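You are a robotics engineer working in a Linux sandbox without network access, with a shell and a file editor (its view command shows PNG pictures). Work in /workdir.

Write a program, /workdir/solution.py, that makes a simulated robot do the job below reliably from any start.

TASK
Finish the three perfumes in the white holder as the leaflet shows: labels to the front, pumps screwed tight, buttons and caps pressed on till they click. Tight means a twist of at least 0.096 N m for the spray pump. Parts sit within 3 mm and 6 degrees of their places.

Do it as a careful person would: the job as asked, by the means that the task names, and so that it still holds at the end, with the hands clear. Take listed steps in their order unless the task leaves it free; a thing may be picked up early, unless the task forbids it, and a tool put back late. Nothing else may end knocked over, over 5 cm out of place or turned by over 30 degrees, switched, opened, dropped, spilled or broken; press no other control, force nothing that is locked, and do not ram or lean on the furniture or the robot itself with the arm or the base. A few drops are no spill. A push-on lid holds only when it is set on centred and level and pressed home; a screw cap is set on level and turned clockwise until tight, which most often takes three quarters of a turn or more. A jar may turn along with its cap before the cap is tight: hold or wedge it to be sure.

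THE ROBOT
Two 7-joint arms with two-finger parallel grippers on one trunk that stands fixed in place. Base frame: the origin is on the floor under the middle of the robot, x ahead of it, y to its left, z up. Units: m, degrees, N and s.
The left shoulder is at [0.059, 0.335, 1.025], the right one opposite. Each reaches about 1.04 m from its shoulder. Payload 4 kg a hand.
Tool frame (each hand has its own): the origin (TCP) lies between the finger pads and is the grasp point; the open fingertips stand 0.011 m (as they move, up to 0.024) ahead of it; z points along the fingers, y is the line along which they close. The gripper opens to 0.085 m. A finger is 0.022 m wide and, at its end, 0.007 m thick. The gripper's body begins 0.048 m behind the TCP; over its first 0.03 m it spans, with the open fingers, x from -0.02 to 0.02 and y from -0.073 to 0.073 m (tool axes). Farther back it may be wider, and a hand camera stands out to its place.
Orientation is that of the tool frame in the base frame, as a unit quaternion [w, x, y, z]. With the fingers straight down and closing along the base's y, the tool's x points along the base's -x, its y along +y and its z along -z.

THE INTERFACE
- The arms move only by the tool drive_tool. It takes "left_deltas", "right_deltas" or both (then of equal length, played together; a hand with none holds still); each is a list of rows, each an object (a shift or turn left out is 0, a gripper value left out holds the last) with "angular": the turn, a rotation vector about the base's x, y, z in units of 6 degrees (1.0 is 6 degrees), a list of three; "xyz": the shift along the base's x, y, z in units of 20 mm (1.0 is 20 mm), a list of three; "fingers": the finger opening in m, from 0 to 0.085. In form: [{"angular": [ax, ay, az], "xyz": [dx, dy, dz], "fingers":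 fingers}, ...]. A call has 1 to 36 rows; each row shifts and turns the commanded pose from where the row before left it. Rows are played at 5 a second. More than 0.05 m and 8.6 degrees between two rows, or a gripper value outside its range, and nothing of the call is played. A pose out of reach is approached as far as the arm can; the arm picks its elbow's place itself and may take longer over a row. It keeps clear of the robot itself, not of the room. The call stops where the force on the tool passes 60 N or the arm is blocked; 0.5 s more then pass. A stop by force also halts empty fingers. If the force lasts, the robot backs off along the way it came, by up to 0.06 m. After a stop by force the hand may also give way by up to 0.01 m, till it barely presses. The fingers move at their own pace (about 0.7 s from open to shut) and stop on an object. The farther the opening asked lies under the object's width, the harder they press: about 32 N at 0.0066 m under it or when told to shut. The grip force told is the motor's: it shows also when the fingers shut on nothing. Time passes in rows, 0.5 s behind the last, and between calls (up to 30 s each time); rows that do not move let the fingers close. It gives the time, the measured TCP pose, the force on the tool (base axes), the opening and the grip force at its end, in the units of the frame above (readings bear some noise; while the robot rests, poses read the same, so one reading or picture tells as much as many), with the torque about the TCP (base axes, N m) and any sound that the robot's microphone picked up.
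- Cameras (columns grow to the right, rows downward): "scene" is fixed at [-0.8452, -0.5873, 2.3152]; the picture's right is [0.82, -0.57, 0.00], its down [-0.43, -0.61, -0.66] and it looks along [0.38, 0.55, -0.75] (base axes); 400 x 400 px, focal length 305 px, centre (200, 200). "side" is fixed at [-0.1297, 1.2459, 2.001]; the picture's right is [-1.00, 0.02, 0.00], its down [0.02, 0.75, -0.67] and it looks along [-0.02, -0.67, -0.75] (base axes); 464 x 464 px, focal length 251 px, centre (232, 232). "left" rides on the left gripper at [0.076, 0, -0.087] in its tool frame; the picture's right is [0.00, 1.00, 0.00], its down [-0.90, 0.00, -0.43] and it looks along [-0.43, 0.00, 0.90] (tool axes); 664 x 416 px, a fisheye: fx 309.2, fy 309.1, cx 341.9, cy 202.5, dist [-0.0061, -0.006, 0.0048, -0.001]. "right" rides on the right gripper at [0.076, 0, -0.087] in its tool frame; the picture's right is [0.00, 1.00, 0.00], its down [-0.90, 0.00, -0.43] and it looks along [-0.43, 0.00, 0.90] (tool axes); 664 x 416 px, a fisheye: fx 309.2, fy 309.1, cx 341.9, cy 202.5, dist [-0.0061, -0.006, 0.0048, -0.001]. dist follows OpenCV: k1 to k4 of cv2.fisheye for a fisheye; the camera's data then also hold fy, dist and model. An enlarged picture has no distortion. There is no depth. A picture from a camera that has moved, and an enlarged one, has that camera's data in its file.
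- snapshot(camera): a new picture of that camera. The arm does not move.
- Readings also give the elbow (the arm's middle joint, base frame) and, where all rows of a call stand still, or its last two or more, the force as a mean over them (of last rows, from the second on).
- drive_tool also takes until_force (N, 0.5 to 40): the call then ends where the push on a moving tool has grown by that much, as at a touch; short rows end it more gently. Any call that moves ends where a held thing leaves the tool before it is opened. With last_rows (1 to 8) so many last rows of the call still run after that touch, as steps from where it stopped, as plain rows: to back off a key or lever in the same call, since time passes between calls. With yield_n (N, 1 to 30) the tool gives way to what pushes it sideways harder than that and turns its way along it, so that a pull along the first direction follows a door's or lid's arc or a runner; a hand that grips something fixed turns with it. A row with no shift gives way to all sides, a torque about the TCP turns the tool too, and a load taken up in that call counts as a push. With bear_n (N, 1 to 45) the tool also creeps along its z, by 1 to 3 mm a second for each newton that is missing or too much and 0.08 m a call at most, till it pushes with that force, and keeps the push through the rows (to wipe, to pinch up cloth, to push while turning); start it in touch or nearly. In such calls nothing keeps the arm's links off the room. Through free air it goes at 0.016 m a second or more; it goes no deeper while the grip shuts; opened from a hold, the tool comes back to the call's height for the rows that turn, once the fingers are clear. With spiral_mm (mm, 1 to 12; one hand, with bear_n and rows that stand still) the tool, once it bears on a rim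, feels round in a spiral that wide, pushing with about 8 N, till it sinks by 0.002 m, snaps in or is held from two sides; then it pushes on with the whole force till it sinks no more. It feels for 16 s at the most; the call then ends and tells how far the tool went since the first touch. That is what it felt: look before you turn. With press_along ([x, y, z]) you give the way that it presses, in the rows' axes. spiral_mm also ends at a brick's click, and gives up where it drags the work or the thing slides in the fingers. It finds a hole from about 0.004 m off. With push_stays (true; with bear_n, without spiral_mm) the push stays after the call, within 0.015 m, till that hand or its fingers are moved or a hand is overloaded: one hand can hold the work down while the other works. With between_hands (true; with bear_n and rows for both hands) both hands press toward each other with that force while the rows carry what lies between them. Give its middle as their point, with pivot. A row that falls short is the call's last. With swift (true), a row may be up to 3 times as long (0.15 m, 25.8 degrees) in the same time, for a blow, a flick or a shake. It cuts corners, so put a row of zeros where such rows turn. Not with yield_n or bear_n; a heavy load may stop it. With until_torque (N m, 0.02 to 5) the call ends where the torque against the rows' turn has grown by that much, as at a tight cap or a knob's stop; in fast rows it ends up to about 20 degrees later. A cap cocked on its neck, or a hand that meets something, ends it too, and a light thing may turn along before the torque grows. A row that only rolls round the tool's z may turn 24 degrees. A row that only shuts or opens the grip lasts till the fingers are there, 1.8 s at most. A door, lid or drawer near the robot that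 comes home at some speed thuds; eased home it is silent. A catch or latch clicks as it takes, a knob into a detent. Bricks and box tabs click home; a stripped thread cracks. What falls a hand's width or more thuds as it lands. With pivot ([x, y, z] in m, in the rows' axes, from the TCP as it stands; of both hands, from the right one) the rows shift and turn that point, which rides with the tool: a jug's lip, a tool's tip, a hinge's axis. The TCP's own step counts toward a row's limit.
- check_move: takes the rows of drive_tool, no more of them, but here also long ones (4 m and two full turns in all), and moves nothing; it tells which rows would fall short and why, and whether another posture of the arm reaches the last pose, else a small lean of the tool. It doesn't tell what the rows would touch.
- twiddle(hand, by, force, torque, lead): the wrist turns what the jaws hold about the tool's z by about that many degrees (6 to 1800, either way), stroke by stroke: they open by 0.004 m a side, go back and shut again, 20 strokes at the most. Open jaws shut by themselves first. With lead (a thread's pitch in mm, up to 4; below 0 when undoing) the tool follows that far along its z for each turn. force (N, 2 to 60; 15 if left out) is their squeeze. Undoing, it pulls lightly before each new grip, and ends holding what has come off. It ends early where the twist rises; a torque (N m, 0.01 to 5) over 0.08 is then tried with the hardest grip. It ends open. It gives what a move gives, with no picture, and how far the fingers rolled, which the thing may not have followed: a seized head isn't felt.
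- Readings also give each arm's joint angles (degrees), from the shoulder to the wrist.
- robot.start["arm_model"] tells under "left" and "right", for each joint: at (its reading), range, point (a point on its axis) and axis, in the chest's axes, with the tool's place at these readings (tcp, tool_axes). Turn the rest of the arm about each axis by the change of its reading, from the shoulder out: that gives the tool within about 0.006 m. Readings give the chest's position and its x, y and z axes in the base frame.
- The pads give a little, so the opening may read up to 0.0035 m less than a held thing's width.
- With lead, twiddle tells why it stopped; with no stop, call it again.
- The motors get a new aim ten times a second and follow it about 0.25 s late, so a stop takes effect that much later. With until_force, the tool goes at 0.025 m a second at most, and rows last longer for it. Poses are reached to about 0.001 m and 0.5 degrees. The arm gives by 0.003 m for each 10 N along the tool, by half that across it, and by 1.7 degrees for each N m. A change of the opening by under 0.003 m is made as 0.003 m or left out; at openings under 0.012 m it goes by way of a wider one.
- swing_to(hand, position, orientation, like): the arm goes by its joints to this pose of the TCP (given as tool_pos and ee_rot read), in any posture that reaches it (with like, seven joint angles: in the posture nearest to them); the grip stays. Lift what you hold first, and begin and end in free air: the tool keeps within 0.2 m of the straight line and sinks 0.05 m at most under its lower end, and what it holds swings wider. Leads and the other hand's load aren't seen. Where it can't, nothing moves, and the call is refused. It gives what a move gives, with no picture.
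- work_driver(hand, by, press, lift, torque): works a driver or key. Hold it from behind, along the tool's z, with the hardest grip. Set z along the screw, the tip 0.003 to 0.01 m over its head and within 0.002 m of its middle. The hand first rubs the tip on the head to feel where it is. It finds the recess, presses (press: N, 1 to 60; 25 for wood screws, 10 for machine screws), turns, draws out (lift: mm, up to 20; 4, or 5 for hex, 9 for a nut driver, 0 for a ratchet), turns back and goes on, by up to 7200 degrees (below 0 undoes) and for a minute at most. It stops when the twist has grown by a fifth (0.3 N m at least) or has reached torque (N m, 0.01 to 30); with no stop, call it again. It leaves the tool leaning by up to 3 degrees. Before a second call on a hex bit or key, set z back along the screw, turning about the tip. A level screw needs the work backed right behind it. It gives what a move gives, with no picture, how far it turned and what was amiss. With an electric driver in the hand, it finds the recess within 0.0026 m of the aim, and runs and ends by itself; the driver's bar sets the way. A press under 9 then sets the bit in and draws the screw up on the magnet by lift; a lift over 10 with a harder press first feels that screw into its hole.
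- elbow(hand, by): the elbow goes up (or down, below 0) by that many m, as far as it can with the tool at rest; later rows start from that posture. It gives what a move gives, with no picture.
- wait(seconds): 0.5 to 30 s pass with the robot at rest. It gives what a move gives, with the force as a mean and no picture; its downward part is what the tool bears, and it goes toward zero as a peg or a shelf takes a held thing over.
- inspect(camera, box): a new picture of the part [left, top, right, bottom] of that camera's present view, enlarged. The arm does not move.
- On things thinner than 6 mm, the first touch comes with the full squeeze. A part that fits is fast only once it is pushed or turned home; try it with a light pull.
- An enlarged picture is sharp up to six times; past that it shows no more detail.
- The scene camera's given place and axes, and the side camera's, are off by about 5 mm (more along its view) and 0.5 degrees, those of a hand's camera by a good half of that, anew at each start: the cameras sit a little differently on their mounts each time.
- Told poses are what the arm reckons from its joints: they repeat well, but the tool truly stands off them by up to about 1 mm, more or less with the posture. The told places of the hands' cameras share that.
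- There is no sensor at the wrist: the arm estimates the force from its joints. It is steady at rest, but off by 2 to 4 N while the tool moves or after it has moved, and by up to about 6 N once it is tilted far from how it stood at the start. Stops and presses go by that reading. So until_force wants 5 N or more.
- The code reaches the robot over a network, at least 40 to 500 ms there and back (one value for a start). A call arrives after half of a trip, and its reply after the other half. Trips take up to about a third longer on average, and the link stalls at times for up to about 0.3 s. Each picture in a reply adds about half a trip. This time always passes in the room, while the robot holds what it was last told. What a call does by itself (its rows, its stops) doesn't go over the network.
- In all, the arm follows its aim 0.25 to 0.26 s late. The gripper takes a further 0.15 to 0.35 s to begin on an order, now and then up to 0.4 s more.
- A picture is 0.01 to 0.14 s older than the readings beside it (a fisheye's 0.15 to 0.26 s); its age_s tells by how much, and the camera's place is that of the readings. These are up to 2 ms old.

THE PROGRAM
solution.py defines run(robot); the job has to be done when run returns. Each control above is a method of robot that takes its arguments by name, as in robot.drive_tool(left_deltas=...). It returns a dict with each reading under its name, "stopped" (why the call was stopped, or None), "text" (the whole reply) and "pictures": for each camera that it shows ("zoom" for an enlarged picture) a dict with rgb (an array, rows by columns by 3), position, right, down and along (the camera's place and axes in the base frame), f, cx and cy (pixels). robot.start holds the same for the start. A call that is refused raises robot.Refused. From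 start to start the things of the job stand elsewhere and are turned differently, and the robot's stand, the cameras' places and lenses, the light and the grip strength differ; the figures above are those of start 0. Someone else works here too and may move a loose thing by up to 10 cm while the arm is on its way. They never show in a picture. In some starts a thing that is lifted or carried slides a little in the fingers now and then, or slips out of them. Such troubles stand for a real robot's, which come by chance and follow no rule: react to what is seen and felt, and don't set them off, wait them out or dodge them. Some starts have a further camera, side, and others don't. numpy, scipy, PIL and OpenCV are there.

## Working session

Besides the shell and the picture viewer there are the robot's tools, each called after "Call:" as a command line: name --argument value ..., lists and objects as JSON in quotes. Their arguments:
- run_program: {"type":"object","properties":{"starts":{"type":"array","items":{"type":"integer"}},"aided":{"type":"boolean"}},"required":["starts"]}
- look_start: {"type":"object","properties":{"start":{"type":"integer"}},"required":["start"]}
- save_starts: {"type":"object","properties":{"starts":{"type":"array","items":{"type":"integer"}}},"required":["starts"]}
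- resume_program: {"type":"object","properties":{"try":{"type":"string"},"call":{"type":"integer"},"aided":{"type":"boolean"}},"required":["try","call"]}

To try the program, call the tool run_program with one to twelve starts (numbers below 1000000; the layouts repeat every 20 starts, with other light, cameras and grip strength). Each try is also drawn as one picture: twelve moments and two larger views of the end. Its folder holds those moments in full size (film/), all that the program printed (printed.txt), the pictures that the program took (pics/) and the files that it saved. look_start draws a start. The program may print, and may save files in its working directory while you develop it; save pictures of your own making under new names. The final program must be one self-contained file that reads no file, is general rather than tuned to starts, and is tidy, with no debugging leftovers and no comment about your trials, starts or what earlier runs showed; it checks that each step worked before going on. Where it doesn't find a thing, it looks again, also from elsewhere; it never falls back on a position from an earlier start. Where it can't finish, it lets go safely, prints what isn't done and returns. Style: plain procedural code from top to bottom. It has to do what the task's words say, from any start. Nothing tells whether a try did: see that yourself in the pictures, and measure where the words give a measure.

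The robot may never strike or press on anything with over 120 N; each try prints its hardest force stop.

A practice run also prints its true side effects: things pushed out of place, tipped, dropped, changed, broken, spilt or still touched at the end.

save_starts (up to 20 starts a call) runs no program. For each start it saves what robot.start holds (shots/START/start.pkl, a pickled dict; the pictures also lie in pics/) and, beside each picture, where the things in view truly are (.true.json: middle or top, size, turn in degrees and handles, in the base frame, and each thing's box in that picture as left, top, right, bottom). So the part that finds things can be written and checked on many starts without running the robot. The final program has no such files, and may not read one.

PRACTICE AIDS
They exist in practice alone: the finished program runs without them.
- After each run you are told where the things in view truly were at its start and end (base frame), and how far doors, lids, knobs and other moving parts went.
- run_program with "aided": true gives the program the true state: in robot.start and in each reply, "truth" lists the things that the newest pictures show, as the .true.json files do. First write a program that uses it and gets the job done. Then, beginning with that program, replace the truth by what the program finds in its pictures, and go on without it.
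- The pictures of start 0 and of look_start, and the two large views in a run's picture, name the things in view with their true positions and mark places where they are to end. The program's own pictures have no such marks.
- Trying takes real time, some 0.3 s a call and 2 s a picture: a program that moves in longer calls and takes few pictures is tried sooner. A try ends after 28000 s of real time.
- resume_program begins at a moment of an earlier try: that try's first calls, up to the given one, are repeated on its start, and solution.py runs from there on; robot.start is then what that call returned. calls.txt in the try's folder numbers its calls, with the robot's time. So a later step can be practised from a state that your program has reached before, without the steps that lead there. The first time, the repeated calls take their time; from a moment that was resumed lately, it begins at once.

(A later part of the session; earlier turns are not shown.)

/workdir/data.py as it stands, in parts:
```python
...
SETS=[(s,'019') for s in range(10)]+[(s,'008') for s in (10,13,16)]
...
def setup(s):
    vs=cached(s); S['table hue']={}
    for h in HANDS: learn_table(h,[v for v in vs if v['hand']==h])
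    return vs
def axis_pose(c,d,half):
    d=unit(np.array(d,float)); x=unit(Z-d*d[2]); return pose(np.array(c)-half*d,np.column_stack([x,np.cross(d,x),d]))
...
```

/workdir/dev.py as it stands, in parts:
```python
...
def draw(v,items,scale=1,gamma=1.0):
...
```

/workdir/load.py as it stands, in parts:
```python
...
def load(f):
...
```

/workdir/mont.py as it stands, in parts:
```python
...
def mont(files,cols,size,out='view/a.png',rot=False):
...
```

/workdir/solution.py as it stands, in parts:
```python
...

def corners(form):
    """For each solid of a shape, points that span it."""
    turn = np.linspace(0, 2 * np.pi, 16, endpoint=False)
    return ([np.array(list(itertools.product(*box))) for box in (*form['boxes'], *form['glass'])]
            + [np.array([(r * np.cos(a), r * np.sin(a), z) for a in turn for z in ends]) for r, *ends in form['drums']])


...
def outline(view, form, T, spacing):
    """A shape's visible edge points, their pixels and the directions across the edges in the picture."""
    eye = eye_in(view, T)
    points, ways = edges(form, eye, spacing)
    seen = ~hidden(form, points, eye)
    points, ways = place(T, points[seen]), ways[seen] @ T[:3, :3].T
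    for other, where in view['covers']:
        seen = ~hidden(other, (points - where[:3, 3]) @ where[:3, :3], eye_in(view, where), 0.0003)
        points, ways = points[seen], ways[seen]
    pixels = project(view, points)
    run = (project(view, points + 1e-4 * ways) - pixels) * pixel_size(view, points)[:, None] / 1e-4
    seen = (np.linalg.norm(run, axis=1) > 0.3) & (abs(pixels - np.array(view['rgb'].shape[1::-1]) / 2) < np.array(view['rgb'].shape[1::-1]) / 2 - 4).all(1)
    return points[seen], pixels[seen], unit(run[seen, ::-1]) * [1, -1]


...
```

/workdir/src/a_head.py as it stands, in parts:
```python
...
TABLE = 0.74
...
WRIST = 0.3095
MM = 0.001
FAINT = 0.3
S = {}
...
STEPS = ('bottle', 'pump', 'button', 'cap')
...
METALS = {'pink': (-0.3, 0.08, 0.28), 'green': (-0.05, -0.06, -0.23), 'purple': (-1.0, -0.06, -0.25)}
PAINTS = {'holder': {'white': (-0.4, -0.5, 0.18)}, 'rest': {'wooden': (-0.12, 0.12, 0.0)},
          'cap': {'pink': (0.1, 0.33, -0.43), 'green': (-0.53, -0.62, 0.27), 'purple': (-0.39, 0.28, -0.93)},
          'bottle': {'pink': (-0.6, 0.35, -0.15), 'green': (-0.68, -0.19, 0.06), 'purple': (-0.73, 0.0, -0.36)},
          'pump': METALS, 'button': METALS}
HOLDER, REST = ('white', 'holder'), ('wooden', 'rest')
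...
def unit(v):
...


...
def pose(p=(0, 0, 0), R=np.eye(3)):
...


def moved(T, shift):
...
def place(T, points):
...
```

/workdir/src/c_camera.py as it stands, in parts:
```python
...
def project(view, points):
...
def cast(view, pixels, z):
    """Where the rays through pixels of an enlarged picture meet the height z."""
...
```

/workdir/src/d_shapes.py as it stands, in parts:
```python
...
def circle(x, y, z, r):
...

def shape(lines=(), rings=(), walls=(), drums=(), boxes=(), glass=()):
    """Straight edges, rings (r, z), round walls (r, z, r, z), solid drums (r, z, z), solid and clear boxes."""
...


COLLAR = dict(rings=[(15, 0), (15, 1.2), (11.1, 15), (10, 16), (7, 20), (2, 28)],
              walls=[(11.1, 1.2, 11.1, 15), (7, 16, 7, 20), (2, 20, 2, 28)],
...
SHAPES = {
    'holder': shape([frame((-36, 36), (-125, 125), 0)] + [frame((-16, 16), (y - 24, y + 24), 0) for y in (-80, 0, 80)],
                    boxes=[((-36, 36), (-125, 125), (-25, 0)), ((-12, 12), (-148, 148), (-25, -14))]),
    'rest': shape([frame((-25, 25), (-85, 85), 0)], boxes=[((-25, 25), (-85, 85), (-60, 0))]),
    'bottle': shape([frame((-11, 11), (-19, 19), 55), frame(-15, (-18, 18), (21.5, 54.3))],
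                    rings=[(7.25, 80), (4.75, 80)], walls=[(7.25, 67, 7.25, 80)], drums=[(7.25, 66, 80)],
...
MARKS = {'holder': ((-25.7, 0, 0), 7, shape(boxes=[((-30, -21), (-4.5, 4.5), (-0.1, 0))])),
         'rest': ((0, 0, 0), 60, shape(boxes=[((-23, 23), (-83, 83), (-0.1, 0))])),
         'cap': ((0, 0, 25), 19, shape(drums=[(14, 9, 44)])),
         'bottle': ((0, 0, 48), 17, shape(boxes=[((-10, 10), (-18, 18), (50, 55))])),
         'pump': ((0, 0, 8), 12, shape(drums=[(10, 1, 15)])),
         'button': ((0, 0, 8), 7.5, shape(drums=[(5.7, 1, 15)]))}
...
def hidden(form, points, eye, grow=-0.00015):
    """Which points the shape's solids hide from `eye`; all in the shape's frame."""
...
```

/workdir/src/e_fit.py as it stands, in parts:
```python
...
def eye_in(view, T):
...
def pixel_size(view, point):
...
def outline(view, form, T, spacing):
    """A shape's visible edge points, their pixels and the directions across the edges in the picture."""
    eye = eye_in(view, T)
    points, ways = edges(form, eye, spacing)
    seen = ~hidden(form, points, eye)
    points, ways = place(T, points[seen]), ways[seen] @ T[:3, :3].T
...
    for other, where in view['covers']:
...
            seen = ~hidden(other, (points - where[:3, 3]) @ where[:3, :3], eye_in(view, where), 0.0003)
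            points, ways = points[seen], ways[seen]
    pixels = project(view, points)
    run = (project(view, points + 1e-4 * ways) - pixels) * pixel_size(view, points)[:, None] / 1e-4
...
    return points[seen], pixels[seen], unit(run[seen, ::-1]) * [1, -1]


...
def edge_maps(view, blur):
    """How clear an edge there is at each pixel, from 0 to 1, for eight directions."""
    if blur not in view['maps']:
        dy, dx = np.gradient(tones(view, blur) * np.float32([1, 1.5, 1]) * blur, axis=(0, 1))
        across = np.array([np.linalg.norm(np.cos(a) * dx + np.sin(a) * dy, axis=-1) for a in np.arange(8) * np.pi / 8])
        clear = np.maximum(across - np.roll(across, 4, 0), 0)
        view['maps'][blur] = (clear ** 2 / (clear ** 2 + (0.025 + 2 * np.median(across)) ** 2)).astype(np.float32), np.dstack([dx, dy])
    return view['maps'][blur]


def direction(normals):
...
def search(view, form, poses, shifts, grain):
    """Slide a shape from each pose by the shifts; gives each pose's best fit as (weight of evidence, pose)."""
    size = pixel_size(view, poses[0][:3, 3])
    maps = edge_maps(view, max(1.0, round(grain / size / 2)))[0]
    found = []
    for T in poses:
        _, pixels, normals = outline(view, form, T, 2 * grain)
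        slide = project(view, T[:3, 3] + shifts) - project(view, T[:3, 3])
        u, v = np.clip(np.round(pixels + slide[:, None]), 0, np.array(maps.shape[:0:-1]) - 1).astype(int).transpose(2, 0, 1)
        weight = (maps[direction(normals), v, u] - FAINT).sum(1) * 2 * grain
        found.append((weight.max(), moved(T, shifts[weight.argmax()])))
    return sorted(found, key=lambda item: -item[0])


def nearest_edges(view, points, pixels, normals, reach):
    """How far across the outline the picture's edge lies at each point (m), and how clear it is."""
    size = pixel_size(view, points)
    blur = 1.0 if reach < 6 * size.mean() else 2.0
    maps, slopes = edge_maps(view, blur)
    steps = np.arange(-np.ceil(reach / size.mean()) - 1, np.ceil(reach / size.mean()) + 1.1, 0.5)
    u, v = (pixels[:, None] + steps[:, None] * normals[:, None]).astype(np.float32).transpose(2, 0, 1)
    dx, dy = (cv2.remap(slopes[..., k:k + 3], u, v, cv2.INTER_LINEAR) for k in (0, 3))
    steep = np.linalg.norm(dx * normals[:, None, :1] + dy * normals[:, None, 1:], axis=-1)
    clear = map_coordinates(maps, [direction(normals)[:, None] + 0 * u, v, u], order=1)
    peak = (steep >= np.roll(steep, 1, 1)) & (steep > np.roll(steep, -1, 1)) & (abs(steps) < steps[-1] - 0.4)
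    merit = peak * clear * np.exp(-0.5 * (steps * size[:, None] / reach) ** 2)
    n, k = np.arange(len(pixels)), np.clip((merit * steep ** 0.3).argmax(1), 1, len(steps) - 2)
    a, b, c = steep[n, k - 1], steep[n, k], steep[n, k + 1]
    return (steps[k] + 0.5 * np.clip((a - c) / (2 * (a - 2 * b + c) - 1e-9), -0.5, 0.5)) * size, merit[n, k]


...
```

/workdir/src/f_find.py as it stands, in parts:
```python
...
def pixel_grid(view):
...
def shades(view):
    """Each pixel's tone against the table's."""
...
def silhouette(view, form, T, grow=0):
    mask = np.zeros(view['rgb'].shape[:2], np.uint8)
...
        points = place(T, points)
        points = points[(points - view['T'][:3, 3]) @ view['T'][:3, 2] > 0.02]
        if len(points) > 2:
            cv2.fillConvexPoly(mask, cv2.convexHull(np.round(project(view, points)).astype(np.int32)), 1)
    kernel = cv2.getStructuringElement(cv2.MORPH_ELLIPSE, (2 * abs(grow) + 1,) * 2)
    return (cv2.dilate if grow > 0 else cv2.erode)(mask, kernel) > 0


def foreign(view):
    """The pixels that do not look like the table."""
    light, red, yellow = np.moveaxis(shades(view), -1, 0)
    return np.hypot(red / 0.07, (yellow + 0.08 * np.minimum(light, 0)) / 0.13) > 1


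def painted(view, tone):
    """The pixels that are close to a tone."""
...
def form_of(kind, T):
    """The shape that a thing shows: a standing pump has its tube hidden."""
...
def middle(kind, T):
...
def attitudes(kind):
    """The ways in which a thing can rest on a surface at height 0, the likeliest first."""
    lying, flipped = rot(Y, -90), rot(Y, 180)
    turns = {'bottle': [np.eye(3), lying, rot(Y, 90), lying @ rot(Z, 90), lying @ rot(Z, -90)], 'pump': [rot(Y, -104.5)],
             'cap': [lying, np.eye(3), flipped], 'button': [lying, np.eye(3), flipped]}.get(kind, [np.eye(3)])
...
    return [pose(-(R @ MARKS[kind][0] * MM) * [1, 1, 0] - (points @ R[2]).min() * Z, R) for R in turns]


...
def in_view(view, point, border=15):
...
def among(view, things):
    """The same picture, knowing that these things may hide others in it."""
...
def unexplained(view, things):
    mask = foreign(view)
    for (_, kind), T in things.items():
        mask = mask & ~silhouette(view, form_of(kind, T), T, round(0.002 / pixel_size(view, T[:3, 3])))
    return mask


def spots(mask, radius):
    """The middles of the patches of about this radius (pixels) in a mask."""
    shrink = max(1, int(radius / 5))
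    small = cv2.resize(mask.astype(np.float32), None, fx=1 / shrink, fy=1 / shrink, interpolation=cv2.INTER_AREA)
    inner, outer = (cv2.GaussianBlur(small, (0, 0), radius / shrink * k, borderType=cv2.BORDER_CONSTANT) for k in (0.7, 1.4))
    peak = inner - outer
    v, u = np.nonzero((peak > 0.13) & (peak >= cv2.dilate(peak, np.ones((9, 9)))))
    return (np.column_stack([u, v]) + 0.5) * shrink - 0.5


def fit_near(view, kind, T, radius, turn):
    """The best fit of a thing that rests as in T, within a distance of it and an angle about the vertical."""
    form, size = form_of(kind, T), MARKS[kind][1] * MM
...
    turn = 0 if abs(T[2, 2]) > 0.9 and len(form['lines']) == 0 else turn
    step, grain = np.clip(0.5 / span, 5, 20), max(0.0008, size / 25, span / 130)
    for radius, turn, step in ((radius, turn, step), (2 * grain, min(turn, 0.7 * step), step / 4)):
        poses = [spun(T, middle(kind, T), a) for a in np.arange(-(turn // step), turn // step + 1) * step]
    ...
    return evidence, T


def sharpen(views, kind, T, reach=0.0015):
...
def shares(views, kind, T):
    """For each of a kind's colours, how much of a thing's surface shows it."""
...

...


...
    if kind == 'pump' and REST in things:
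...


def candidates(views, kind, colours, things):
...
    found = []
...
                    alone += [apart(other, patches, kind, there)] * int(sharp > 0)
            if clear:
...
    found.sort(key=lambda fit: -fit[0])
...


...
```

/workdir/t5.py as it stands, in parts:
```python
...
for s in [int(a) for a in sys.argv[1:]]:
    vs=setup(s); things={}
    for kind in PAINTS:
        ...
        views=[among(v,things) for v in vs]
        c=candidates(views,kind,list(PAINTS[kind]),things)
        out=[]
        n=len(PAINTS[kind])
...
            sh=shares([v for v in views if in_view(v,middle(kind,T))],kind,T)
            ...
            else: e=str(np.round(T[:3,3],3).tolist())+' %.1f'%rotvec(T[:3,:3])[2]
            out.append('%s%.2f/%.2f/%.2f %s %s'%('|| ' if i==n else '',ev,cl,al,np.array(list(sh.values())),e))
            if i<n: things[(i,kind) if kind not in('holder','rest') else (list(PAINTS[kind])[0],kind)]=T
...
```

```bash
cd /workdir && python3 - <<'EOF'
p='src/d_shapes.py'; s=open(p).read()
a=s.index('def shape('); b=s.index('COLLAR = ')
s=s[:a]+'''def shape(lines=(), rings=(), walls=(), drums=(), boxes=(), glass=()):
    """Straight edges, rings (r, z), round walls (r, z, r, z), solid drums (r, z, z), solid and clear boxes."""
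    hulls = [np.array(list(itertools.product(*box))) * MM for box in (*boxes, *glass)]
    hulls += [np.vstack([circle(0, 0, z, r) for z in ends]) * MM for r, *ends in drums]
    lines = [np.array(line) * MM for line in lines]
    corners = np.vstack(hulls or lines)
    centre = (corners.min(0) + corners.max(0)) / 2
    return dict(lines=lines, rings=np.reshape(rings, (-1, 2)) * MM, walls=np.reshape(walls, (-1, 4)) * MM,
                drums=np.reshape(drums, (-1, 3)) * MM, boxes=np.reshape(boxes, (-1, 3, 2)) * MM, edges={},
                hulls=hulls, corners=corners, centre=centre, radius=np.linalg.norm(corners - centre, axis=1).max())


'''+s[b:]
s=s[:s.index('def corners(form):')].rstrip()+'\n'
open(p,'w').write(s)
p='src/e_fit.py'; s=open(p).read()
s=s.replace('''    for other, where in view['covers']:
        seen = ~hidden(other, (points - where[:3, 3]) @ where[:3, :3], eye_in(view, where), 0.0003)
        points, ways = points[seen], ways[seen]
''','''    sight = unit(place(T, form['centre']) - view['T'][:3, 3])
    for other, where in view['covers']:
        offset = place(where, other['centre']) - view['T'][:3, 3]
        if offset @ offset - (offset @ sight) ** 2 < (other['radius'] + form['radius']) ** 2:
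            seen = ~hidden(other, (points - where[:3, 3]) @ where[:3, :3], eye_in(view, where), 0.0003)
            points, ways = points[seen], ways[seen]
''')
s=s.replace('''    seen = (np.linalg.norm(run, axis=1) > 0.3) & (abs(pixels - np.array(view['rgb'].shape[1::-1]) / 2) < np.array(view['rgb'].shape[1::-1]) / 2 - 4).all(1)
''','''    seen = (np.linalg.norm(run, axis=1) > 0.3) & (pixels > 4).all(1) & (pixels < np.array(view['rgb'].shape[1::-1]) - 4).all(1)
''')
open(p,'w').write(s)
p='src/f_find.py'; s=open(p).read()
s=s.replace("for points in corners(form):","for points in form['hulls']:")
s=s.replace("    points = np.vstack(corners(SHAPES[kind]))\n","    points = SHAPES[kind]['corners']\n")
s=s.replace("span = np.ptp(np.vstack(corners(form)), axis=0).max()","span = 2 * form['radius']")
a=s.index('def candidates(')
s=s[:a]+'''def apart(view, mask, kind, T):
    """How well a thing's silhouette fills a patch of the mask, and ends with it."""
    step = max(1, round(0.002 / pixel_size(view, T[:3, 3])))
    inner = silhouette(view, MARKS[kind][2], T)
    ring = silhouette(view, form_of(kind, T), T, 3 * step) & ~silhouette(view, form_of(kind, T), T, step)
    return foreign(view)[inner].sum() / max(1, inner.sum()) - mask[ring].sum() / max(1, ring.sum())


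def first_guesses(view, mask, kind, colours, things):
    """Where a picture may show a thing of this kind, as (poses to try, how far from them, by what angle)."""
    size, radius, guesses = pixel_size(view, cast(view, (view['cx'], view['cy']), TABLE + 0.02)), MARKS[kind][1] * MM, []
    if kind in STEPS:
        core = cv2.distanceTransform(mask.astype(np.uint8), cv2.DIST_L2, 5) * size < 0.032
        mask = mask & (cv2.distanceTransform(core.astype(np.uint8), cv2.DIST_L2, 5) * size > 0.034)
    metal = abs(shades(view)[..., 1] - 0.25 * shades(view)[..., 2]) < 0.12
    for patches in [mask] if PAINTS[kind] is METALS else [mask & painted(view, PAINTS[kind][colour]) for colour in colours]:
        for u, v in spots(patches, radius / size):
            poses = [moved(A, cast(view, (u, v), TABLE + middle(kind, A)[2]) * [1, 1, 0] + TABLE * Z) for A in attitudes(kind)]
            if (metal[int(v), int(u)] or PAINTS[kind] is not METALS) and on_table(middle(kind, poses[0])):
                guesses.append((poses, 0.5 * radius, 180))
    if kind == 'pump' and REST in things:
        guesses += [([things[REST] @ pose(y * Y)], 0.004, 0) for y in (-0.058, 0, 0.058)]
    return [guess for guess in guesses if in_view(view, middle(kind, guess[0][0]))]


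def candidates(views, kind, colours, things):
    """Places where the pictures show a thing of this kind, as (merit, pose), the best first."""
    masks = [unexplained(view, things) for view in views]
    found = []
    for view, mask in zip(views, masks):
        for poses, radius, turn in first_guesses(view, mask, kind, colours, things):
            T = sharpen([view], kind, max((fit_near(view, kind, T, radius, turn) for T in poses), key=lambda fit: fit[0])[1])[0]
            clear, alone = [], []
            for other, patches in zip(views, masks):
                if in_view(other, middle(kind, T)):
                    there, sharp, _ = sharpen([other], kind, fit_near(other, kind, T, 0.003, 0)[1], 0.001)
                    clear += [sharp] * (sharp > 0)
                    alone += [apart(other, patches, kind, there)] * (sharp > 0)
            if clear:
                found.append((np.mean(clear) + 0.3 * (np.mean(alone) - 1), T, np.mean(clear), np.mean(alone)))
    found.sort(key=lambda fit: -fit[0])
    return [fit for n, fit in enumerate(found)
            if all(np.linalg.norm(middle(kind, fit[1]) - middle(kind, other[1])) > 1.4 * MARKS[kind][1] * MM for other in found[:n])]


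def on_table(p):
    return 0.485 < p[0] < 0.95
'''
s=s.replace("clear += [sharp] * (sharp > 0)","clear += [sharp] * int(sharp > 0)").replace("* (sharp > 0)","* int(sharp > 0)")
open(p,'w').write(s)
p='t5.py'; s=open(p).read()
s=s.replace("(ev,T,cl) in enumerate(c[:n+2])","(ev,T,cl,al) in enumerate(c[:n+1])").replace("'%s%.2f/%.2f %s %s'%('|| ' if i==n else '',ev,cl,","'%s%.2f/%.2f/%.2f %s %s'%('|| ' if i==n else '',ev,cl,al,")
open(p,'w').write(s)
EOF
python3 t5.py 4 5
```

```text
4 holder 4.0s 6 0.74/0.75/0.96 [0.64] [0.683, -0.022, 0.765] 0.1 ; || -0.01/0.14/0.50 [0.42] [0.514, -0.23, 0.765] 178.7
4 rest 0.9s 1 0.67/0.69/0.90 [0.8] 0mm 180deg
4 cap 3.7s 4 0.64/0.65/0.98 [0.9 0.  0. ] 6mm 91deg ; 0.57/0.58/0.97 [0.   0.   0.78] 2mm 1deg ; 0.51/0.52/0.98 [0.   0.73 0.  ] 3mm 0deg ; || 0.07/0.27/0.34 [0.15 0.   0.  ] 419mm 72deg
4 bottle 13.5s 10 0.65/0.65/0.98 [0.   0.57 0.  ] 0mm 0deg ; 0.54/0.55/0.94 [0.   0.   0.76] 1mm 1deg ; 0.42/0.53/0.65 [0.47 0.   0.  ] 0mm 0deg ; || 0.34/0.41/0.77 [0.   0.   0.97] 528mm 151deg
4 pump 12.9s 30 0.65/0.65/1.00 [0.   1.   0.01] 0mm 0deg ; 0.56/0.56/1.00 [0.   0.08 0.81] 0mm 0deg ; 0.51/0.54/0.89 [0.43 0.07 0.04] 1mm 1deg ; || 0.19/0.20/0.99 [0.87 0.   0.  ] 814mm 104deg
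4 button 8.5s 41 0.49/0.52/0.89 [0.   0.1  0.63] 1mm 179deg ; 0.40/0.49/0.72 [0.63 0.   0.  ] 2mm 180deg ; 0.25/0.38/0.54 [0. 1. 0.] 721mm 93deg ; || 0.23/0.33/0.67 [0.   0.78 0.32] 686mm 131deg
5 holder 7.1s 16 0.84/0.84/1.00 [0.67] [0.685, 0.08, 0.765] -0.0 ; || 0.09/0.28/0.37 [0.38] [0.79, 0.016, 0.765] 179.8
5 rest 1.4s 1 0.61/0.64/0.91 [0.87] 0mm 180deg
5 cap 2.9s 3 0.65/0.65/1.00 [0.91 0.   0.  ] 0mm 0deg ; 0.54/0.54/0.99 [0.   0.   0.94] 1mm 0deg ; 0.48/0.50/0.96 [0.   0.77 0.  ] 2mm 0deg
5 bottle 12.7s 9 0.63/0.64/0.98 [0.   0.73 0.  ] 0mm 1deg ; 0.57/0.64/0.78 [0.   0.   0.58] 0mm 0deg ; 0.36/0.43/0.76 [0.   0.   0.99] 592mm 130deg ; || 0.30/0.34/0.87 [0.   0.   0.47] 305mm 90deg
5 pump 17.4s 37 0.51/0.51/1.00 [0.  0.1 0.8] 1mm 0deg ; 0.50/0.53/0.90 [0.55 0.09 0.  ] 1mm 0deg ; 0.45/0.48/0.91 [0.   0.61 0.1 ] 0mm 0deg ; || 0.19/0.20/0.97 [0.87 0.   0.  ] 820mm 145deg
5 button 9.0s 42 0.63/0.66/0.92 [0.74 0.   0.  ] 0mm 0deg ; 0.60/0.64/0.89 [0.   0.19 0.76] 1mm 2deg ; 0.53/0.58/0.82 [0.   0.74 0.  ] 1mm 0deg ; || 0.38/0.42/0.88 [0.   0.35 0.99] 623mm 90deg
```

```bash
cd /workdir && python3 -m cProfile -s tottime t5.py 4 2>&1 | sed -n 7,30p | cut -c1-150
cat > t6.py <<'EOF'
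from data import *
FIT=pickle.load(open('/tmp/fit.pkl','rb'))
ims=[]
for s,_ in SETS:
    vs=setup(s)
    for kind,T in FIT[s]:
        if kind!='button': continue
        c=middle(kind,T); seen=[v for v in vs if in_view(v,c)]
        sh=shares(seen,kind,T)
        if max(sh,key=sh.get)!='green': continue
        for v in seen[:2]:
            u,w=project(v,c).astype(int); r=22
            im=cv2.copyMakeBorder(v['rgb'][:,:,::-1],50,50,50,50,0)[w+50-r:w+50+r,u+50-r:u+50+r]; m=cv2.copyMakeBorder(foreign(v).astype(np.uint8)*255,50,50,50,50,0)[w+50-r:w+50+r,u+50-r:u+50+r]
            ims.append(np.vstack([cv2.resize(im,(132,132),interpolation=cv2.INTER_CUBIC),cv2.resize(np.dstack([m]*3),(132,132))]))
h=[np.hstack((ims+[ims[0]*0]*13)[i:i+13]) for i in range(0,len(ims),13)]
cv2.imwrite('view/a.png',np.vstack(h))
EOF
python3 t6.py
```

```text
         7598589 function calls (7570633 primitive calls) in 46.118 seconds

   Ordered by: internal time

   ncalls  tottime  percall  cumtime  percall filename:lineno(function)
     4344    9.426    0.002    9.426    0.002 {remap}
     1080    7.036    0.007   23.269    0.022 e_fit.py:51(search)
   300214    4.176    0.000    4.176    0.000 {method 'reduce' of 'numpy.ufunc' objects}
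    26730    2.831    0.000    7.934    0.000 d_shapes.py:113(hidden)
    15415    2.767    0.000    2.793    0.000 _methods.py:98(_clip)
    53460    2.480    0.000    2.480    0.000 {method 'sort' of 'numpy.ndarray' objects}
    12686    1.292    0.000   13.374    0.001 e_fit.py:13(outline)
    63293    1.132    0.000    2.418    0.000 c_camera.py:13(project)
      334    1.103    0.003    1.250    0.004 f_find.py:39(foreign)
      686    0.678    0.001    0.678    0.001 {dilate}
    12686    0.657    0.000    1.811    0.000 d_shapes.py:96(edges)
     2172    0.625    0.000   11.907    0.005 e_fit.py:65(nearest_edges)
     3252    0.525    0.000    1.882    0.001 e_fit.py:37(edge_maps)
   108031    0.495    0.000    0.510    0.000 a_head.py:68(place)
     2172    0.476    0.000    0.476    0.000 {built-in method scipy.ndimage._nd_image.geometric_transform}
      362    0.437    0.001   17.680    0.049 e_fit.py:86(refine)
    42875    0.416    0.000    1.867    0.000 _linalg.py:2623(norm)
    54084    0.415    0.000    0.415    0.000 {method 'astype' of 'numpy.ndarray' objects}
    28924    0.412    0.000    0.420    0.000 a_head.py:46(rot)
```

View /workdir/view/a.png

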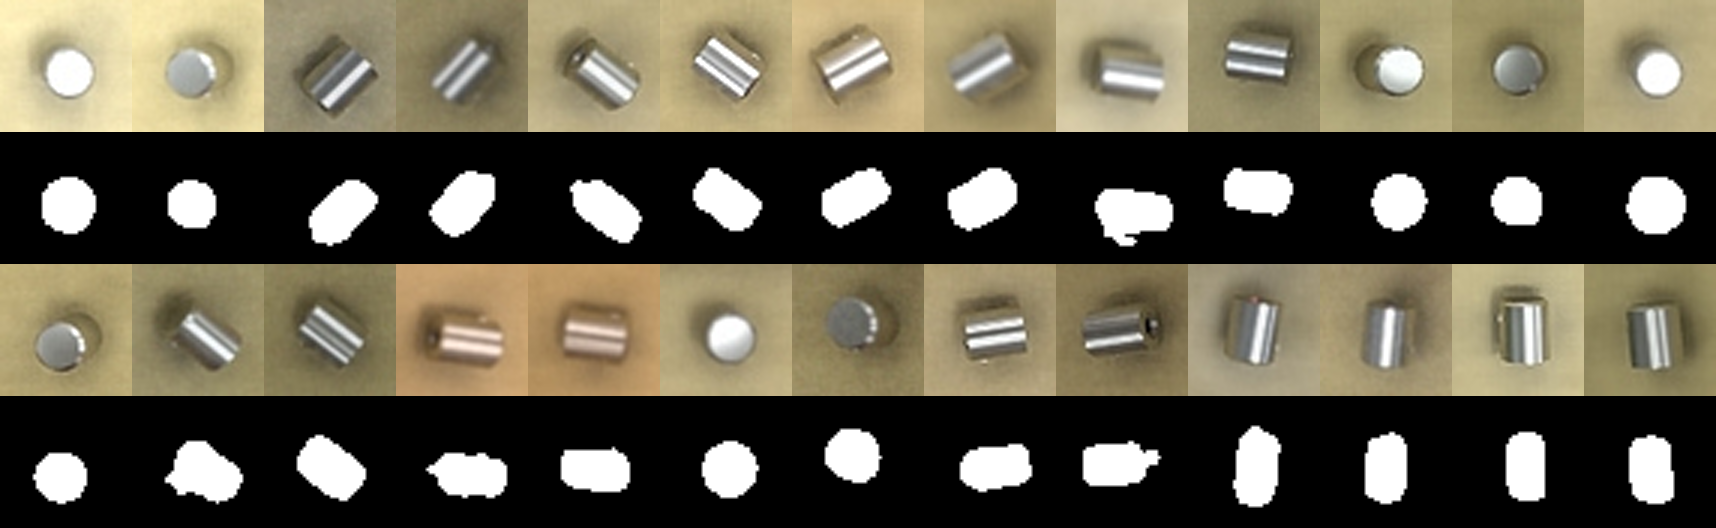

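```bash
cd /workdir && python3 - <<'EOF'
p='src/e_fit.py'; s=open(p).read()
s=s.replace("(0.025 + 2 * np.median(across)) ** 2)).astype(np.float32), np.dstack([dx, dy])","(0.025 + 2 * np.median(across[:, ::5, ::5])) ** 2)).astype(np.float32), (dx, dy)")
s=s.replace("dx, dy = (cv2.remap(slopes[..., k:k + 3], u, v, cv2.INTER_LINEAR) for k in (0, 3))","dx, dy = (cv2.remap(slope, u, v, cv2.INTER_LINEAR) for slope in slopes)")
s=s.replace('''        slide = project(view, T[:3, 3] + shifts) - project(view, T[:3, 3])
        u, v = np.clip(np.round(pixels + slide[:, None]), 0, np.array(maps.shape[:0:-1]) - 1).astype(int).transpose(2, 0, 1)
        weight = (maps[direction(normals), v, u] - FAINT).sum(1) * 2 * grain
''','''        centre = place(T, form['centre'])
        slides, cells = (np.round(p).astype(int) @ (1, maps.shape[2]) for p in (project(view, centre + shifts) - project(view, centre), pixels))
        weight = (maps.take(cells + direction(normals) * maps[0].size + slides[:, None], mode='clip') - FAINT).sum(1) * 2 * grain
''')
open(p,'w').write(s)
p='src/f_find.py'; s=open(p).read()
s=s.replace('''    light, red, yellow = np.moveaxis(shades(view), -1, 0)
    return np.hypot(red / 0.07, (yellow + 0.08 * np.minimum(light, 0)) / 0.13) > 1
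''','''    if 'foreign' not in view['maps']:
        light, red, yellow = np.moveaxis(shades(view), -1, 0)
        view['maps']['foreign'] = np.hypot(red / 0.07, (yellow + 0.08 * np.minimum(light, 0)) / 0.13) > 1
    return view['maps']['foreign']


def lookup(view, mask, points):
    """A mask's value at the pictures of points, and False outside the picture."""
    u, v = np.moveaxis(project(view, points).astype(np.float32), -1, 0)
    return cv2.remap(mask.astype(np.uint8), u, v, cv2.INTER_NEAREST) > 0


def ground():
    """The middles of the map's cells, 4 mm apart, at the table's height."""
    x, y = np.meshgrid(np.arange(MAP[0][0], MAP[1][0], 0.004), np.arange(MAP[0][1], MAP[1][1], 0.004), indexing='ij')
    return np.dstack([x + 0.002, y + 0.002, TABLE + 0 * x])


def learn_edges(views):
    """The table's front edge and its right one."""
    cells = ground()
    bare = np.any([lookup(view, ~foreign(view), cells) for view in views], 0)
    _, labels, stats, _ = cv2.connectedComponentsWithStats(cv2.erode(bare.astype(np.uint8), np.ones((3, 3))))
    top = labels == 1 + stats[1:, cv2.CC_STAT_AREA].argmax()
    S['edges'] = (np.percentile(cells[top.argmax(0)[top.any(0)], 0, 0], 30) - 0.006,
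                  np.percentile(cells[0, top.argmax(1)[top.any(1)], 1], 30) - 0.006)


def on_table(points, margin=0.0):
    return (points[..., 0] > S['edges'][0] + margin) & (points[..., 1] > S['edges'][1] + margin) & (points[..., 0] < 0.97)
''')
s=s.replace('''    mask = foreign(view)
    for (_, kind), T in things.items():''','''    """The pixels on the table that show neither the table nor a known thing."""
    mask = foreign(view) & on_table(cast(view, pixel_grid(view), TABLE), 0.005)
    for (_, kind), T in things.items():''')
s=s.replace('''def spots(mask, radius):''','''def spots(mask, radius, least):''').replace("(peak > 0.13)","(peak > least)")
a=s.index('def apart(')
s=s[:a]+'''def apart(view, mask, kind, T):
    """How well a thing's silhouette fills a patch of the mask, and ends with it."""
    step = max(1, round(0.002 / pixel_size(view, T[:3, 3])))
    inner, outer = silhouette(view, MARKS[kind][2], T, -step // 2), silhouette(view, form_of(kind, T), T, step)
    ring = cv2.dilate(outer.astype(np.uint8), np.ones((8 * step + 1,) * 2)).astype(bool) & ~outer
    return 0.4 * foreign(view)[inner].sum() / max(1, inner.sum()) - mask[ring].sum() / max(1, ring.sum())


def first_guesses(view, mask, kind, colours, things, thorough):
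    """Where a picture may show a thing of this kind, as (poses to try, how far from them, by what angle)."""
    size, radius, guesses = pixel_size(view, cast(view, (view['cx'], view['cy']), TABLE + 0.02)), MARKS[kind][1] * MM, []
    if kind in STEPS:
        core = cv2.distanceTransform(mask.astype(np.uint8), cv2.DIST_L2, 5) * size < 0.032
        mask = mask & (cv2.distanceTransform(core.astype(np.uint8), cv2.DIST_L2, 5) * size > 0.034)
    if PAINTS[kind] is METALS:
        pixels = spots(mask, radius / size, 0.15 if thorough else 0.25)
        tones_there = cv2.blur(shades(view), (5, 5))[tuple(pixels.astype(int).T[::-1])]
        pixels = pixels[abs(tones_there[:, 1] - 0.25 * tones_there[:, 2]) < 0.12]
    else:
        pixels = np.vstack([spots(mask & painted(view, PAINTS[kind][colour]), radius / size, 0.13) for colour in colours])
    for pixel in pixels:
        ways = attitudes(kind)[:1 if kind == 'bottle' and not thorough else None]
        guesses.append(([moved(A, cast(view, pixel, TABLE + middle(kind, A)[2]) * [1, 1, 0] + TABLE * Z) for A in ways], 0.45 * radius, 180))
    if kind == 'pump' and REST in things:
        guesses += [([things[REST] @ pose(y * Y)], 0.004, 0) for y in (-0.058, 0, 0.058)]
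    return [guess for guess in guesses if in_view(view, middle(kind, guess[0][0]))]


def candidates(views, kind, colours, things, thorough):
    """Places where the pictures show a thing of this kind, as (merit, pose), the best first."""
    masks = [unexplained(view, things) for view in views]
    found = []
    for view, mask in zip(views, masks):
        for poses, radius, turn in first_guesses(view, mask, kind, colours, things, thorough):
            evidence, T = max((fit_near(view, kind, T, radius, turn) for T in poses), key=lambda fit: fit[0])
            if evidence > 0:
                T, merits = sharpen([view], kind, T)[0], []
                for other, patches in zip(views, masks):
                    if in_view(other, middle(kind, T)):
                        there, clear, _ = sharpen([other], kind, fit_near(other, kind, T, 0.003, 0)[1], 0.001)
                        merits += [(clear, apart(other, patches, kind, there))] if clear else []
                if merits:
                    found.append((np.mean(merits, 0).sum(), T, *np.mean(merits, 0)))
    found.sort(key=lambda fit: -fit[0])
    return [fit for n, fit in enumerate(found)
            if all(np.linalg.norm(middle(kind, fit[1]) - middle(kind, other[1])) > 1.4 * MARKS[kind][1] * MM for other in found[:n])]
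'''
open(p,'w').write(s)
p='src/a_head.py'; s=open(p).read()
s=s.replace("MM = 0.001\n","MAP = (0.3, -0.8), (1.1, 1.0)\nMM = 0.001\n")
open(p,'w').write(s)
p='data.py'; s=open(p).read()
s=s.replace("if v['hand']==h])\n    return vs","if v['hand']==h])\n    learn_edges(vs)\n    return vs")
open(p,'w').write(s)
p='t5.py'; s=open(p).read()
s=s.replace("list(PAINTS[kind]),things)","list(PAINTS[kind]),things,False)").replace("vs=setup(s); things={}","vs=setup(s); things={}; print(s,np.array(S['edges'])*1000)")
open(p,'w').write(s)
EOF
(python3 t5.py 0 1 2 3 4 5 > /tmp/a.txt &  python3 t5.py 6 7 8 9 10 13 16 > /tmp/b.txt; wait); cat /tmp/a.txt /tmp/b.txt | grep -v " rest\| cap " | sed 's/0\.  /0/g; s/0\./\./g' | cut -c1-230
```

```text
0 [ 488. -216.]
0 holder 2.7s 1 1.05/.65/.40 [.76] [.683, .231, .765] -.1
0 bottle 1.5s 4 1.03/.63/.40 [.62 0 .01] 0mm 0deg ; 1.01/.62/.40 [00.8] 0mm 0deg ; .98/.58/.39 [0 .74 0] 0mm 0deg ; || .38/.21/.17 [0 0 .57] 97mm 20deg
0 pump 1.7s 8 .93/.53/.40 [0 .45 .52] 1mm 0deg ; .87/.56/.31 [.37 .12 0] 1mm 0deg ; .82/.46/.36 [0 .75 .03] 1mm 0deg ; || .60/.21/.40 [.86 0 0] 745mm 86deg
0 button 1.1s 13 .96/.59/.37 [.6  .27 0] 0mm 0deg ; .92/.53/.40 [0 .09 .74] 1mm 5deg ; .85/.50/.35 [0 .82 0] 0mm 0deg ; || .42/.40/.02 [0 .34 .91] 467mm 90deg
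1 [ 488. -416.]
1 holder 2.0s 1 1.24/.84/.40 [.97] [.682, .03, .765] .0
1 bottle 1.9s 7 1.08/.68/.40 [0 .74 0] 3mm 4deg ; 1.02/.63/.39 [0 0 .76] 0mm 0deg ; 1.00/.60/.40 [.32 0 0] 3mm 1deg ; || .50/.31/.19 [0 0 .91] 442mm 1deg
1 pump 3.0s 11 .87/.47/.40 [0 .32 .68] 1mm 0deg ; .83/.52/.31 [.59 .04 0] 0mm 0deg ; .81/.45/.35 [0 .7  .06] 0mm 0deg ; || .53/.18/.35 [.87 0 0] 808mm 12deg
1 button 2.0s 22 1.04/.67/.38 [0 .28 .55] 0mm 0deg ; .95/.55/.40 [.88 0 0] 1mm 0deg ; .68/.43/.25 [0 .33 .89] 646mm 90deg ; || .57/.33/.24 [0 .67 0] 3mm 89deg
2 [ 488. -516.]
2 holder 1.9s 1 1.17/.81/.36 [.59] [.685, -.07, .765] -.1
2 bottle 2.5s 11 1.09/.69/.39 [0 .61 0] 0mm 0deg ; 1.04/.64/.40 [.6  0 .03] 2mm 2deg ; 1.00/.61/.39 [00.8] 3mm 2deg ; || .41/.22/.19 [0 0 .94] 594mm 124deg
2 pump 4.6s 13 .98/.60/.39 [0 .11 .8 ] 0mm 0deg ; .93/.55/.39 [.04 .88 0] 0mm 0deg ; .86/.51/.35 [0 .67 .1 ] 2mm 2deg ; || .56/.18/.38 [.82 0 0] 749mm 106deg
2 button 2.6s 31 1.05/.69/.36 [0 .21 .51] 2mm 0deg ; .98/.62/.35 [.7  .05 0] 0mm 0deg ; .75/.35/.40 [0 .74 0] 2mm 10deg ; || .65/.41/.24 [0 .42 .72] 687mm 90deg
3 [ 488. -316.]
3 holder 2.0s 2 1.24/.84/.40 [.69] [.684, .131, .765] -.0 ; || .45/.19/.26 [.37] [.508, -.298, .765] -9.0
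3 bottle 1.8s 7 1.09/.70/.39 [0 0 .78] 0mm 0deg ; .93/.54/.39 [.4 0. ] 0mm 0deg ; .78/.47/.31 [0 .44 0] 0mm 0deg ; || .40/.24/.16 [00.5] 534mm 0deg
3 pump 2.7s 9 .87/.50/.37 [0 .81 .01] 2mm 0deg ; .60/.20/.40 [.85 0 0] 773mm 48deg ; .59/.20/.40 [.83 0 0] 831mm 44deg ; || .38/.13/.25 [0 .37 .83] 948mm 108deg
3 button 1.5s 15 1.01/.64/.37 [.66 .18 0] 1mm 0deg ; .98/.59/.39 [0 .14 .76] 1mm 0deg ; .63/.42/.21 [0 .09 .95] 682mm 80deg ; || .63/.34/.29 [0 .74 0] 4mm 1deg
4 [ 488. -468.]
4 holder 1.7s 1 1.11/.75/.36 [.64] [.683, -.022, .765] .1
4 bottle 2.0s 8 1.04/.65/.39 [0 .57 0] 0mm 0deg ; .92/.53/.40 [.47 0 0] 0mm 0deg ; .88/.55/.33 [0 0 .75] 0mm 0deg ; || .50/.33/.17 [0 0 .89] 590mm 152deg
4 pump 3.3s 11 1.02/.65/.37 [0 1.   .01] 0mm 0deg ; .96/.56/.40 [0 .08 .81] 0mm 0deg ; .90/.55/.35 [.43 .07 .05] 0mm 0deg ; || .54/.19/.35 [.87 0 0] 814mm 104deg
4 button 2.1s 24 .92/.53/.40 [0 .1  .63] 1mm 179deg ; .74/.48/.26 [.63 0 0] 2mm 180deg ; .62/.36/.26 [0 .48 0] 6mm 0deg ; || .60/.33/.27 [0 .78 .32] 686mm 131deg
5 [ 488. -364.]
5 holder 2.8s 4 1.24/.84/.40 [.67] [.685, .08, .765] -.0 ; || .06/.29/-.23 [.41] [.79, .014, .765] 179.8
5 bottle 2.1s 7 1.04/.64/.40 [0 0 .58] 0mm 0deg ; 1.03/.64/.39 [0 .73 0] 1mm 1deg ; .65/.30/.36 [.61 0 .01] 9mm 0deg ; || .50/.43/.07 [00.7] 589mm 123deg
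5 pump 3.6s 14 .91/.51/.40 [0.1 .8] 1mm 0deg ; .89/.53/.35 [.55 .09 0] 1mm 0deg ; .86/.48/.38 [0 .61 .1 ] 0mm 0deg ; || .58/.18/.40 [.86 0 0] 764mm 135deg
5 button 2.2s 25 1.04/.65/.39 [.85 0 0] 1mm 0deg ; 1.03/.64/.39 [0 .19 .76] 1mm 2deg ; .95/.59/.37 [0 .74 0] 1mm 0deg ; || .65/.41/.23 [0 .39 .94] 625mm 90deg
6 [ 488. -468.]
6 holder 2.4s 2 1.19/.79/.40 [.58] [.686, -.021, .765] -.0 ; || -.27/.33/-.60 [.] [.93, -.061, .765] .1
6 bottle 2.7s 10 1.04/.64/.40 [0 .72 0] 0mm 1deg ; 1.02/.62/.40 [00.8] 0mm 0deg ; .75/.36/.39 [.42 0 0] 4mm 180deg ; || .51/.35/.16 [0 0 .88] 583mm 109deg
6 pump 4.5s 11 1.01/.61/.40 [0 .41 .58] 0mm 0deg ; .97/.59/.38 [.51 .06 0] 0mm 0deg ; .80/.43/.36 [0 .68 .05] 1mm 0deg ; || .57/.17/.39 [.84 0 0] 760mm 108deg
6 button 2.5s 29 1.01/.67/.34 [.5  .14 0] 1mm 0deg ; .99/.59/.40 [0 .05 .79] 1mm 2deg ; .86/.51/.35 [0 .68 0] 3mm 0deg ; || .67/.40/.27 [0 .59 .76] 521mm 78deg
7 [ 488. -416.]
7 holder 2.4s 2 1.22/.82/.40 [.94] [.684, .03, .765] -.1 ; || -.21/.07/-.28 [.] [.903, .005, .765] 28.7
7 bottle 2.0s 6 1.07/.68/.39 [0 .64 0] 0mm 1deg ; .94/.54/.40 [.53 0 .09] 1mm 0deg ; .91/.51/.40 [0 0 .66] 1mm 0deg ; || .48/.30/.18 [00.9] 551mm 88deg
7 pump 3.1s 9 1.04/.66/.38 [.76 .05 0] 0mm 0deg ; 1.00/.60/.40 [0 .08 .81] 0mm 0deg ; .89/.52/.37 [0 .64 .11] 0mm 0deg ; || .33/.20/.13 [0 .24 .58] 971mm 134deg
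7 button 2.0s 23 .99/.59/.40 [0 .17 .79] 0mm 2deg ; .74/.41/.33 [0 .63 0] 2mm 178deg ; .74/.51/.23 [.65 .01 0] 0mm 4deg ; || .60/.37/.23 [0 .32 .88] 685mm 180deg
8 [ 488. -316.]
8 holder 1.8s 1 1.11/.71/.40 [.63] [.685, .129, .765] -.1
8 bottle 1.9s 7 1.05/.65/.39 [0 0 .76] 1mm 0deg ; .92/.52/.40 [0 .65 0] 0mm 0deg ; .86/.46/.39 [.35 0 .01] 3mm 180deg ; || .32/.14/.17 [00.5] 430mm 173deg
8 pump 2.8s 12 .92/.55/.36 [.36 .15 0] 0mm 0deg ; .91/.51/.40 [0 .12 .77] 2mm 0deg ; .79/.43/.36 [0 .65 .07] 1mm 0deg ; || .58/.18/.40 [.84 0 0] 725mm 127deg
8 button 1.7s 16 .90/.50/.40 [0 .14 .65] 1mm 1deg ; .87/.55/.32 [.77 .05 0] 0mm 0deg ; .77/.43/.34 [0.6 . ] 2mm 177deg ; || .55/.31/.24 [0 .19 .94] 675mm 51deg
9 [ 488. -416.]
9 holder 2.1s 3 1.15/.78/.37 [.97] [.683, .031, .765] -.2 ; || .42/.14/.28 [.44] [.515, -.386, .765] -81.5
9 bottle 2.1s 8 1.00/.61/.39 [0 0 .74] 0mm 0deg ; .97/.58/.39 [0.7 . ] 0mm 0deg ; .92/.53/.40 [.49 0 0] 0mm 0deg ; || .44/.25/.20 [0 0 .92] 448mm 132deg
9 pump 3.3s 11 .95/.55/.40 [0 .41 .56] 4mm 0deg ; .90/.55/.35 [.51 .04 .01] 1mm 0deg ; .81/.47/.35 [0 .74 .04] 1mm 0deg ; || .59/.19/.40 [.86 0 0] 739mm 149deg
9 button 2.0s 22 .95/.56/.40 [0 .03 .83] 1mm 0deg ; .87/.54/.33 [.83 .03 0] 0mm 1deg ; .84/.48/.36 [0.7 . ] 2mm 0deg ; || .68/.36/.32 [. . .] 158mm 90deg
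10 [ 488. -464.]
10 holder 1.4s 2 1.22/.82/.40 [.63] [.685, -.02, .765] -.0 ; || .16/.05/.10 [.33] [.518, -.455, .765] -10.8
10 bottle 2.0s 8 1.00/.60/.40 [0 0 .75] 0mm 0deg ; .92/.53/.40 [.38 0 0] 1mm 4deg ; .85/.48/.37 [0 .34 0] 1mm 1deg ; || .42/.20/.22 [00.3] 508mm 92deg
10 pump 4.1s 21 1.31/.96/.35 [0 .43 .63] 1005mm 65deg ; .84/.53/.30 [0 .35 .32] 764mm 66deg ; .81/.50/.31 [0 .34 .42] 523mm 99deg ; || .78/.46/.32 [0 .67 .12] 0mm 0deg
10 button 2.1s 22 .99/.65/.35 [0.3 .4] 1mm 0deg ; .98/.63/.35 [.57 .05 0] 1mm 0deg ; .68/.39/.29 [0 .76 .01] 1mm 180deg ; || .58/.37/.21 [0 .09 .98] 758mm 90deg
13 [ 488. -364.]
13 holder 1.6s 1 1.27/.87/.40 [.94] [.686, .081, .765] -.0
13 bottle 1.5s 4 1.02/.63/.38 [0 .63 0] 1mm 0deg ; .99/.59/.40 [.59 0 0] 0mm 0deg ; .98/.58/.40 [0 0 .41] 1mm 4deg ; || .23/.25/-.02 [0 0 .48] 181mm 6deg
13 pump 2.1s 9 .88/.50/.38 [.74 .04 0] 1mm 0deg ; .79/.46/.33 [0 .69 .04] 0mm 0deg ; .78/.38/.40 [0 .09 .93] 0mm 0deg ; || .58/.18/.40 [.87 0 0] 801mm 104deg
13 button 1.2s 13 .99/.59/.40 [0 .25 .7 ] 0mm 177deg ; .77/.52/.25 [.67 0 0] 1mm 4deg ; .65/.31/.33 [0 .63 0] 3mm 12deg ; || .40/.34/.06 [0 .36 .92] 419mm 118deg
16 [ 488. -416.]
16 holder 2.7s 5 1.27/.87/.40 [.63] [.685, .029, .765] -.1 ; || -.33/.27/-.60 [.44] [.934, -.008, .765] -2.9
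16 bottle 1.9s 6 1.06/.67/.40 [0 0 .81] 0mm 1deg ; .90/.50/.39 [0 .37 0] 0mm 0deg ; .62/.35/.27 [.25 0 0] 18mm 5deg ; || .40/.37/.03 [0 0 .44] 179mm 164deg
16 pump 2.6s 12 1.02/.62/.40 [0 .44 .47] 0mm 0deg ; .94/.59/.35 [.38 .3  0] 1mm 0deg ; .87/.51/.36 [0 .73 .03] 0mm 1deg ; || .58/.19/.40 [.84 0 0] 795mm 50deg
16 button 1.7s 17 .98/.59/.38 [0 .16 .69] 0mm 176deg ; .85/.56/.29 [.63 0 0] 2mm 178deg ; .84/.49/.35 [0 .79 .05] 1mm 178deg ; || .65/.45/.20 [0 .07 1.  ] 718mm 5deg
```

```bash
cd /workdir && cat /tmp/a.txt /tmp/b.txt | grep " rest\| cap " | sed 's/0\.  /0/g; s/0\./\./g' | grep -E "^(3|10|13|16|1|9) " | cut -c1-200
cat > t7.py <<'EOF'
from data import *
FIT=pickle.load(open('/tmp/fit.pkl','rb'))
ims=[]
def crop(v,kind,T,r):
    im=draw(v,[(form_of(kind,T),T)],3); u,w=(project(v,middle(kind,T))*3).astype(int)
    return cv2.copyMakeBorder(im,500,500,500,500,0)[w+500-r:w+500+r,u+500-r:u+500+r]
for s,show in ((1,'button'),(3,'rest'),(10,'rest'),(16,'bottle'),(5,'bottle')):
    vs=setup(s); things={}
    for kind in PAINTS:
        views=[among(v,things) for v in vs]
        c=candidates(views,kind,list(PAINTS[kind]),things,False)
        n=len(PAINTS[kind])
        for i,(ev,T,cl,al) in enumerate(c[:n+1]):
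            if i<n: things[(i,kind) if kind not in('holder','rest') else (list(PAINTS[kind])[0],kind)]=T
            if kind==show and i>=n-1 and (kind!='bottle' or i==2):
                ims+=[crop(v,kind,T,{'button':90,'rest':450,'bottle':220}[kind]) for v in views if in_view(v,middle(kind,T))][:2]
        if kind==show: break
mont(ims,5,380)
EOF
python3 t7.py
```

```text
1 rest .6s 1 .90/.54/.36 [.8] 1mm 0deg
1 cap 1.1s 3 1.03/.63/.40 [.93 0 0] 1mm 0deg ; .97/.57/.40 [0 0 .84] 2mm 1deg ; .89/.54/.34 [0 .71 0] 0mm 1deg
3 rest .5s 1 .96/.61/.34 [.73] 19mm 0deg
3 cap 1.4s 4 1.03/.63/.40 [0 0 .96] 0mm 1deg ; 1.03/.63/.40 [.91 0 0] 0mm 0deg ; .83/.44/.39 [0 .82 0] 0mm 0deg ; || .23/.12/.11 [.4 0. ] 28mm 90deg
9 rest .4s 1 .82/.50/.31 [.84] 11mm 0deg
9 cap 1.1s 3 1.00/.60/.40 [1. . .] 3mm 1deg ; .98/.59/.39 [00.9] 0mm 0deg ; .85/.46/.39 [0 .75 0] 3mm 0deg
10 rest .5s 1 .82/.59/.22 [.75] 15mm 0deg
10 cap 1.0s 3 1.08/.68/.40 [.99 0 0] 0mm 0deg ; .93/.59/.34 [. . 1.] 0mm 0deg ; .90/.56/.34 [0 .69 0] 1mm 1deg
13 rest 1.0s 1 .96/.56/.40 [.89] 0mm 180deg
13 cap 1.4s 4 1.00/.61/.39 [.93 0 0] 1mm 1deg ; .99/.59/.40 [0 0 .89] 1mm 1deg ; .88/.48/.40 [0 .79 0] 1mm 1deg ; || .41/.19/.23 [.22 0 0] 232mm 138deg
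16 rest .5s 1 1.07/.72/.34 [.78] 0mm 0deg
16 cap 1.0s 3 1.08/.68/.40 [0 0 .91] 1mm 1deg ; 1.06/.66/.40 [.93 0 0] 0mm 0deg ; .89/.49/.40 [0 .75 0] 0mm 0deg
```

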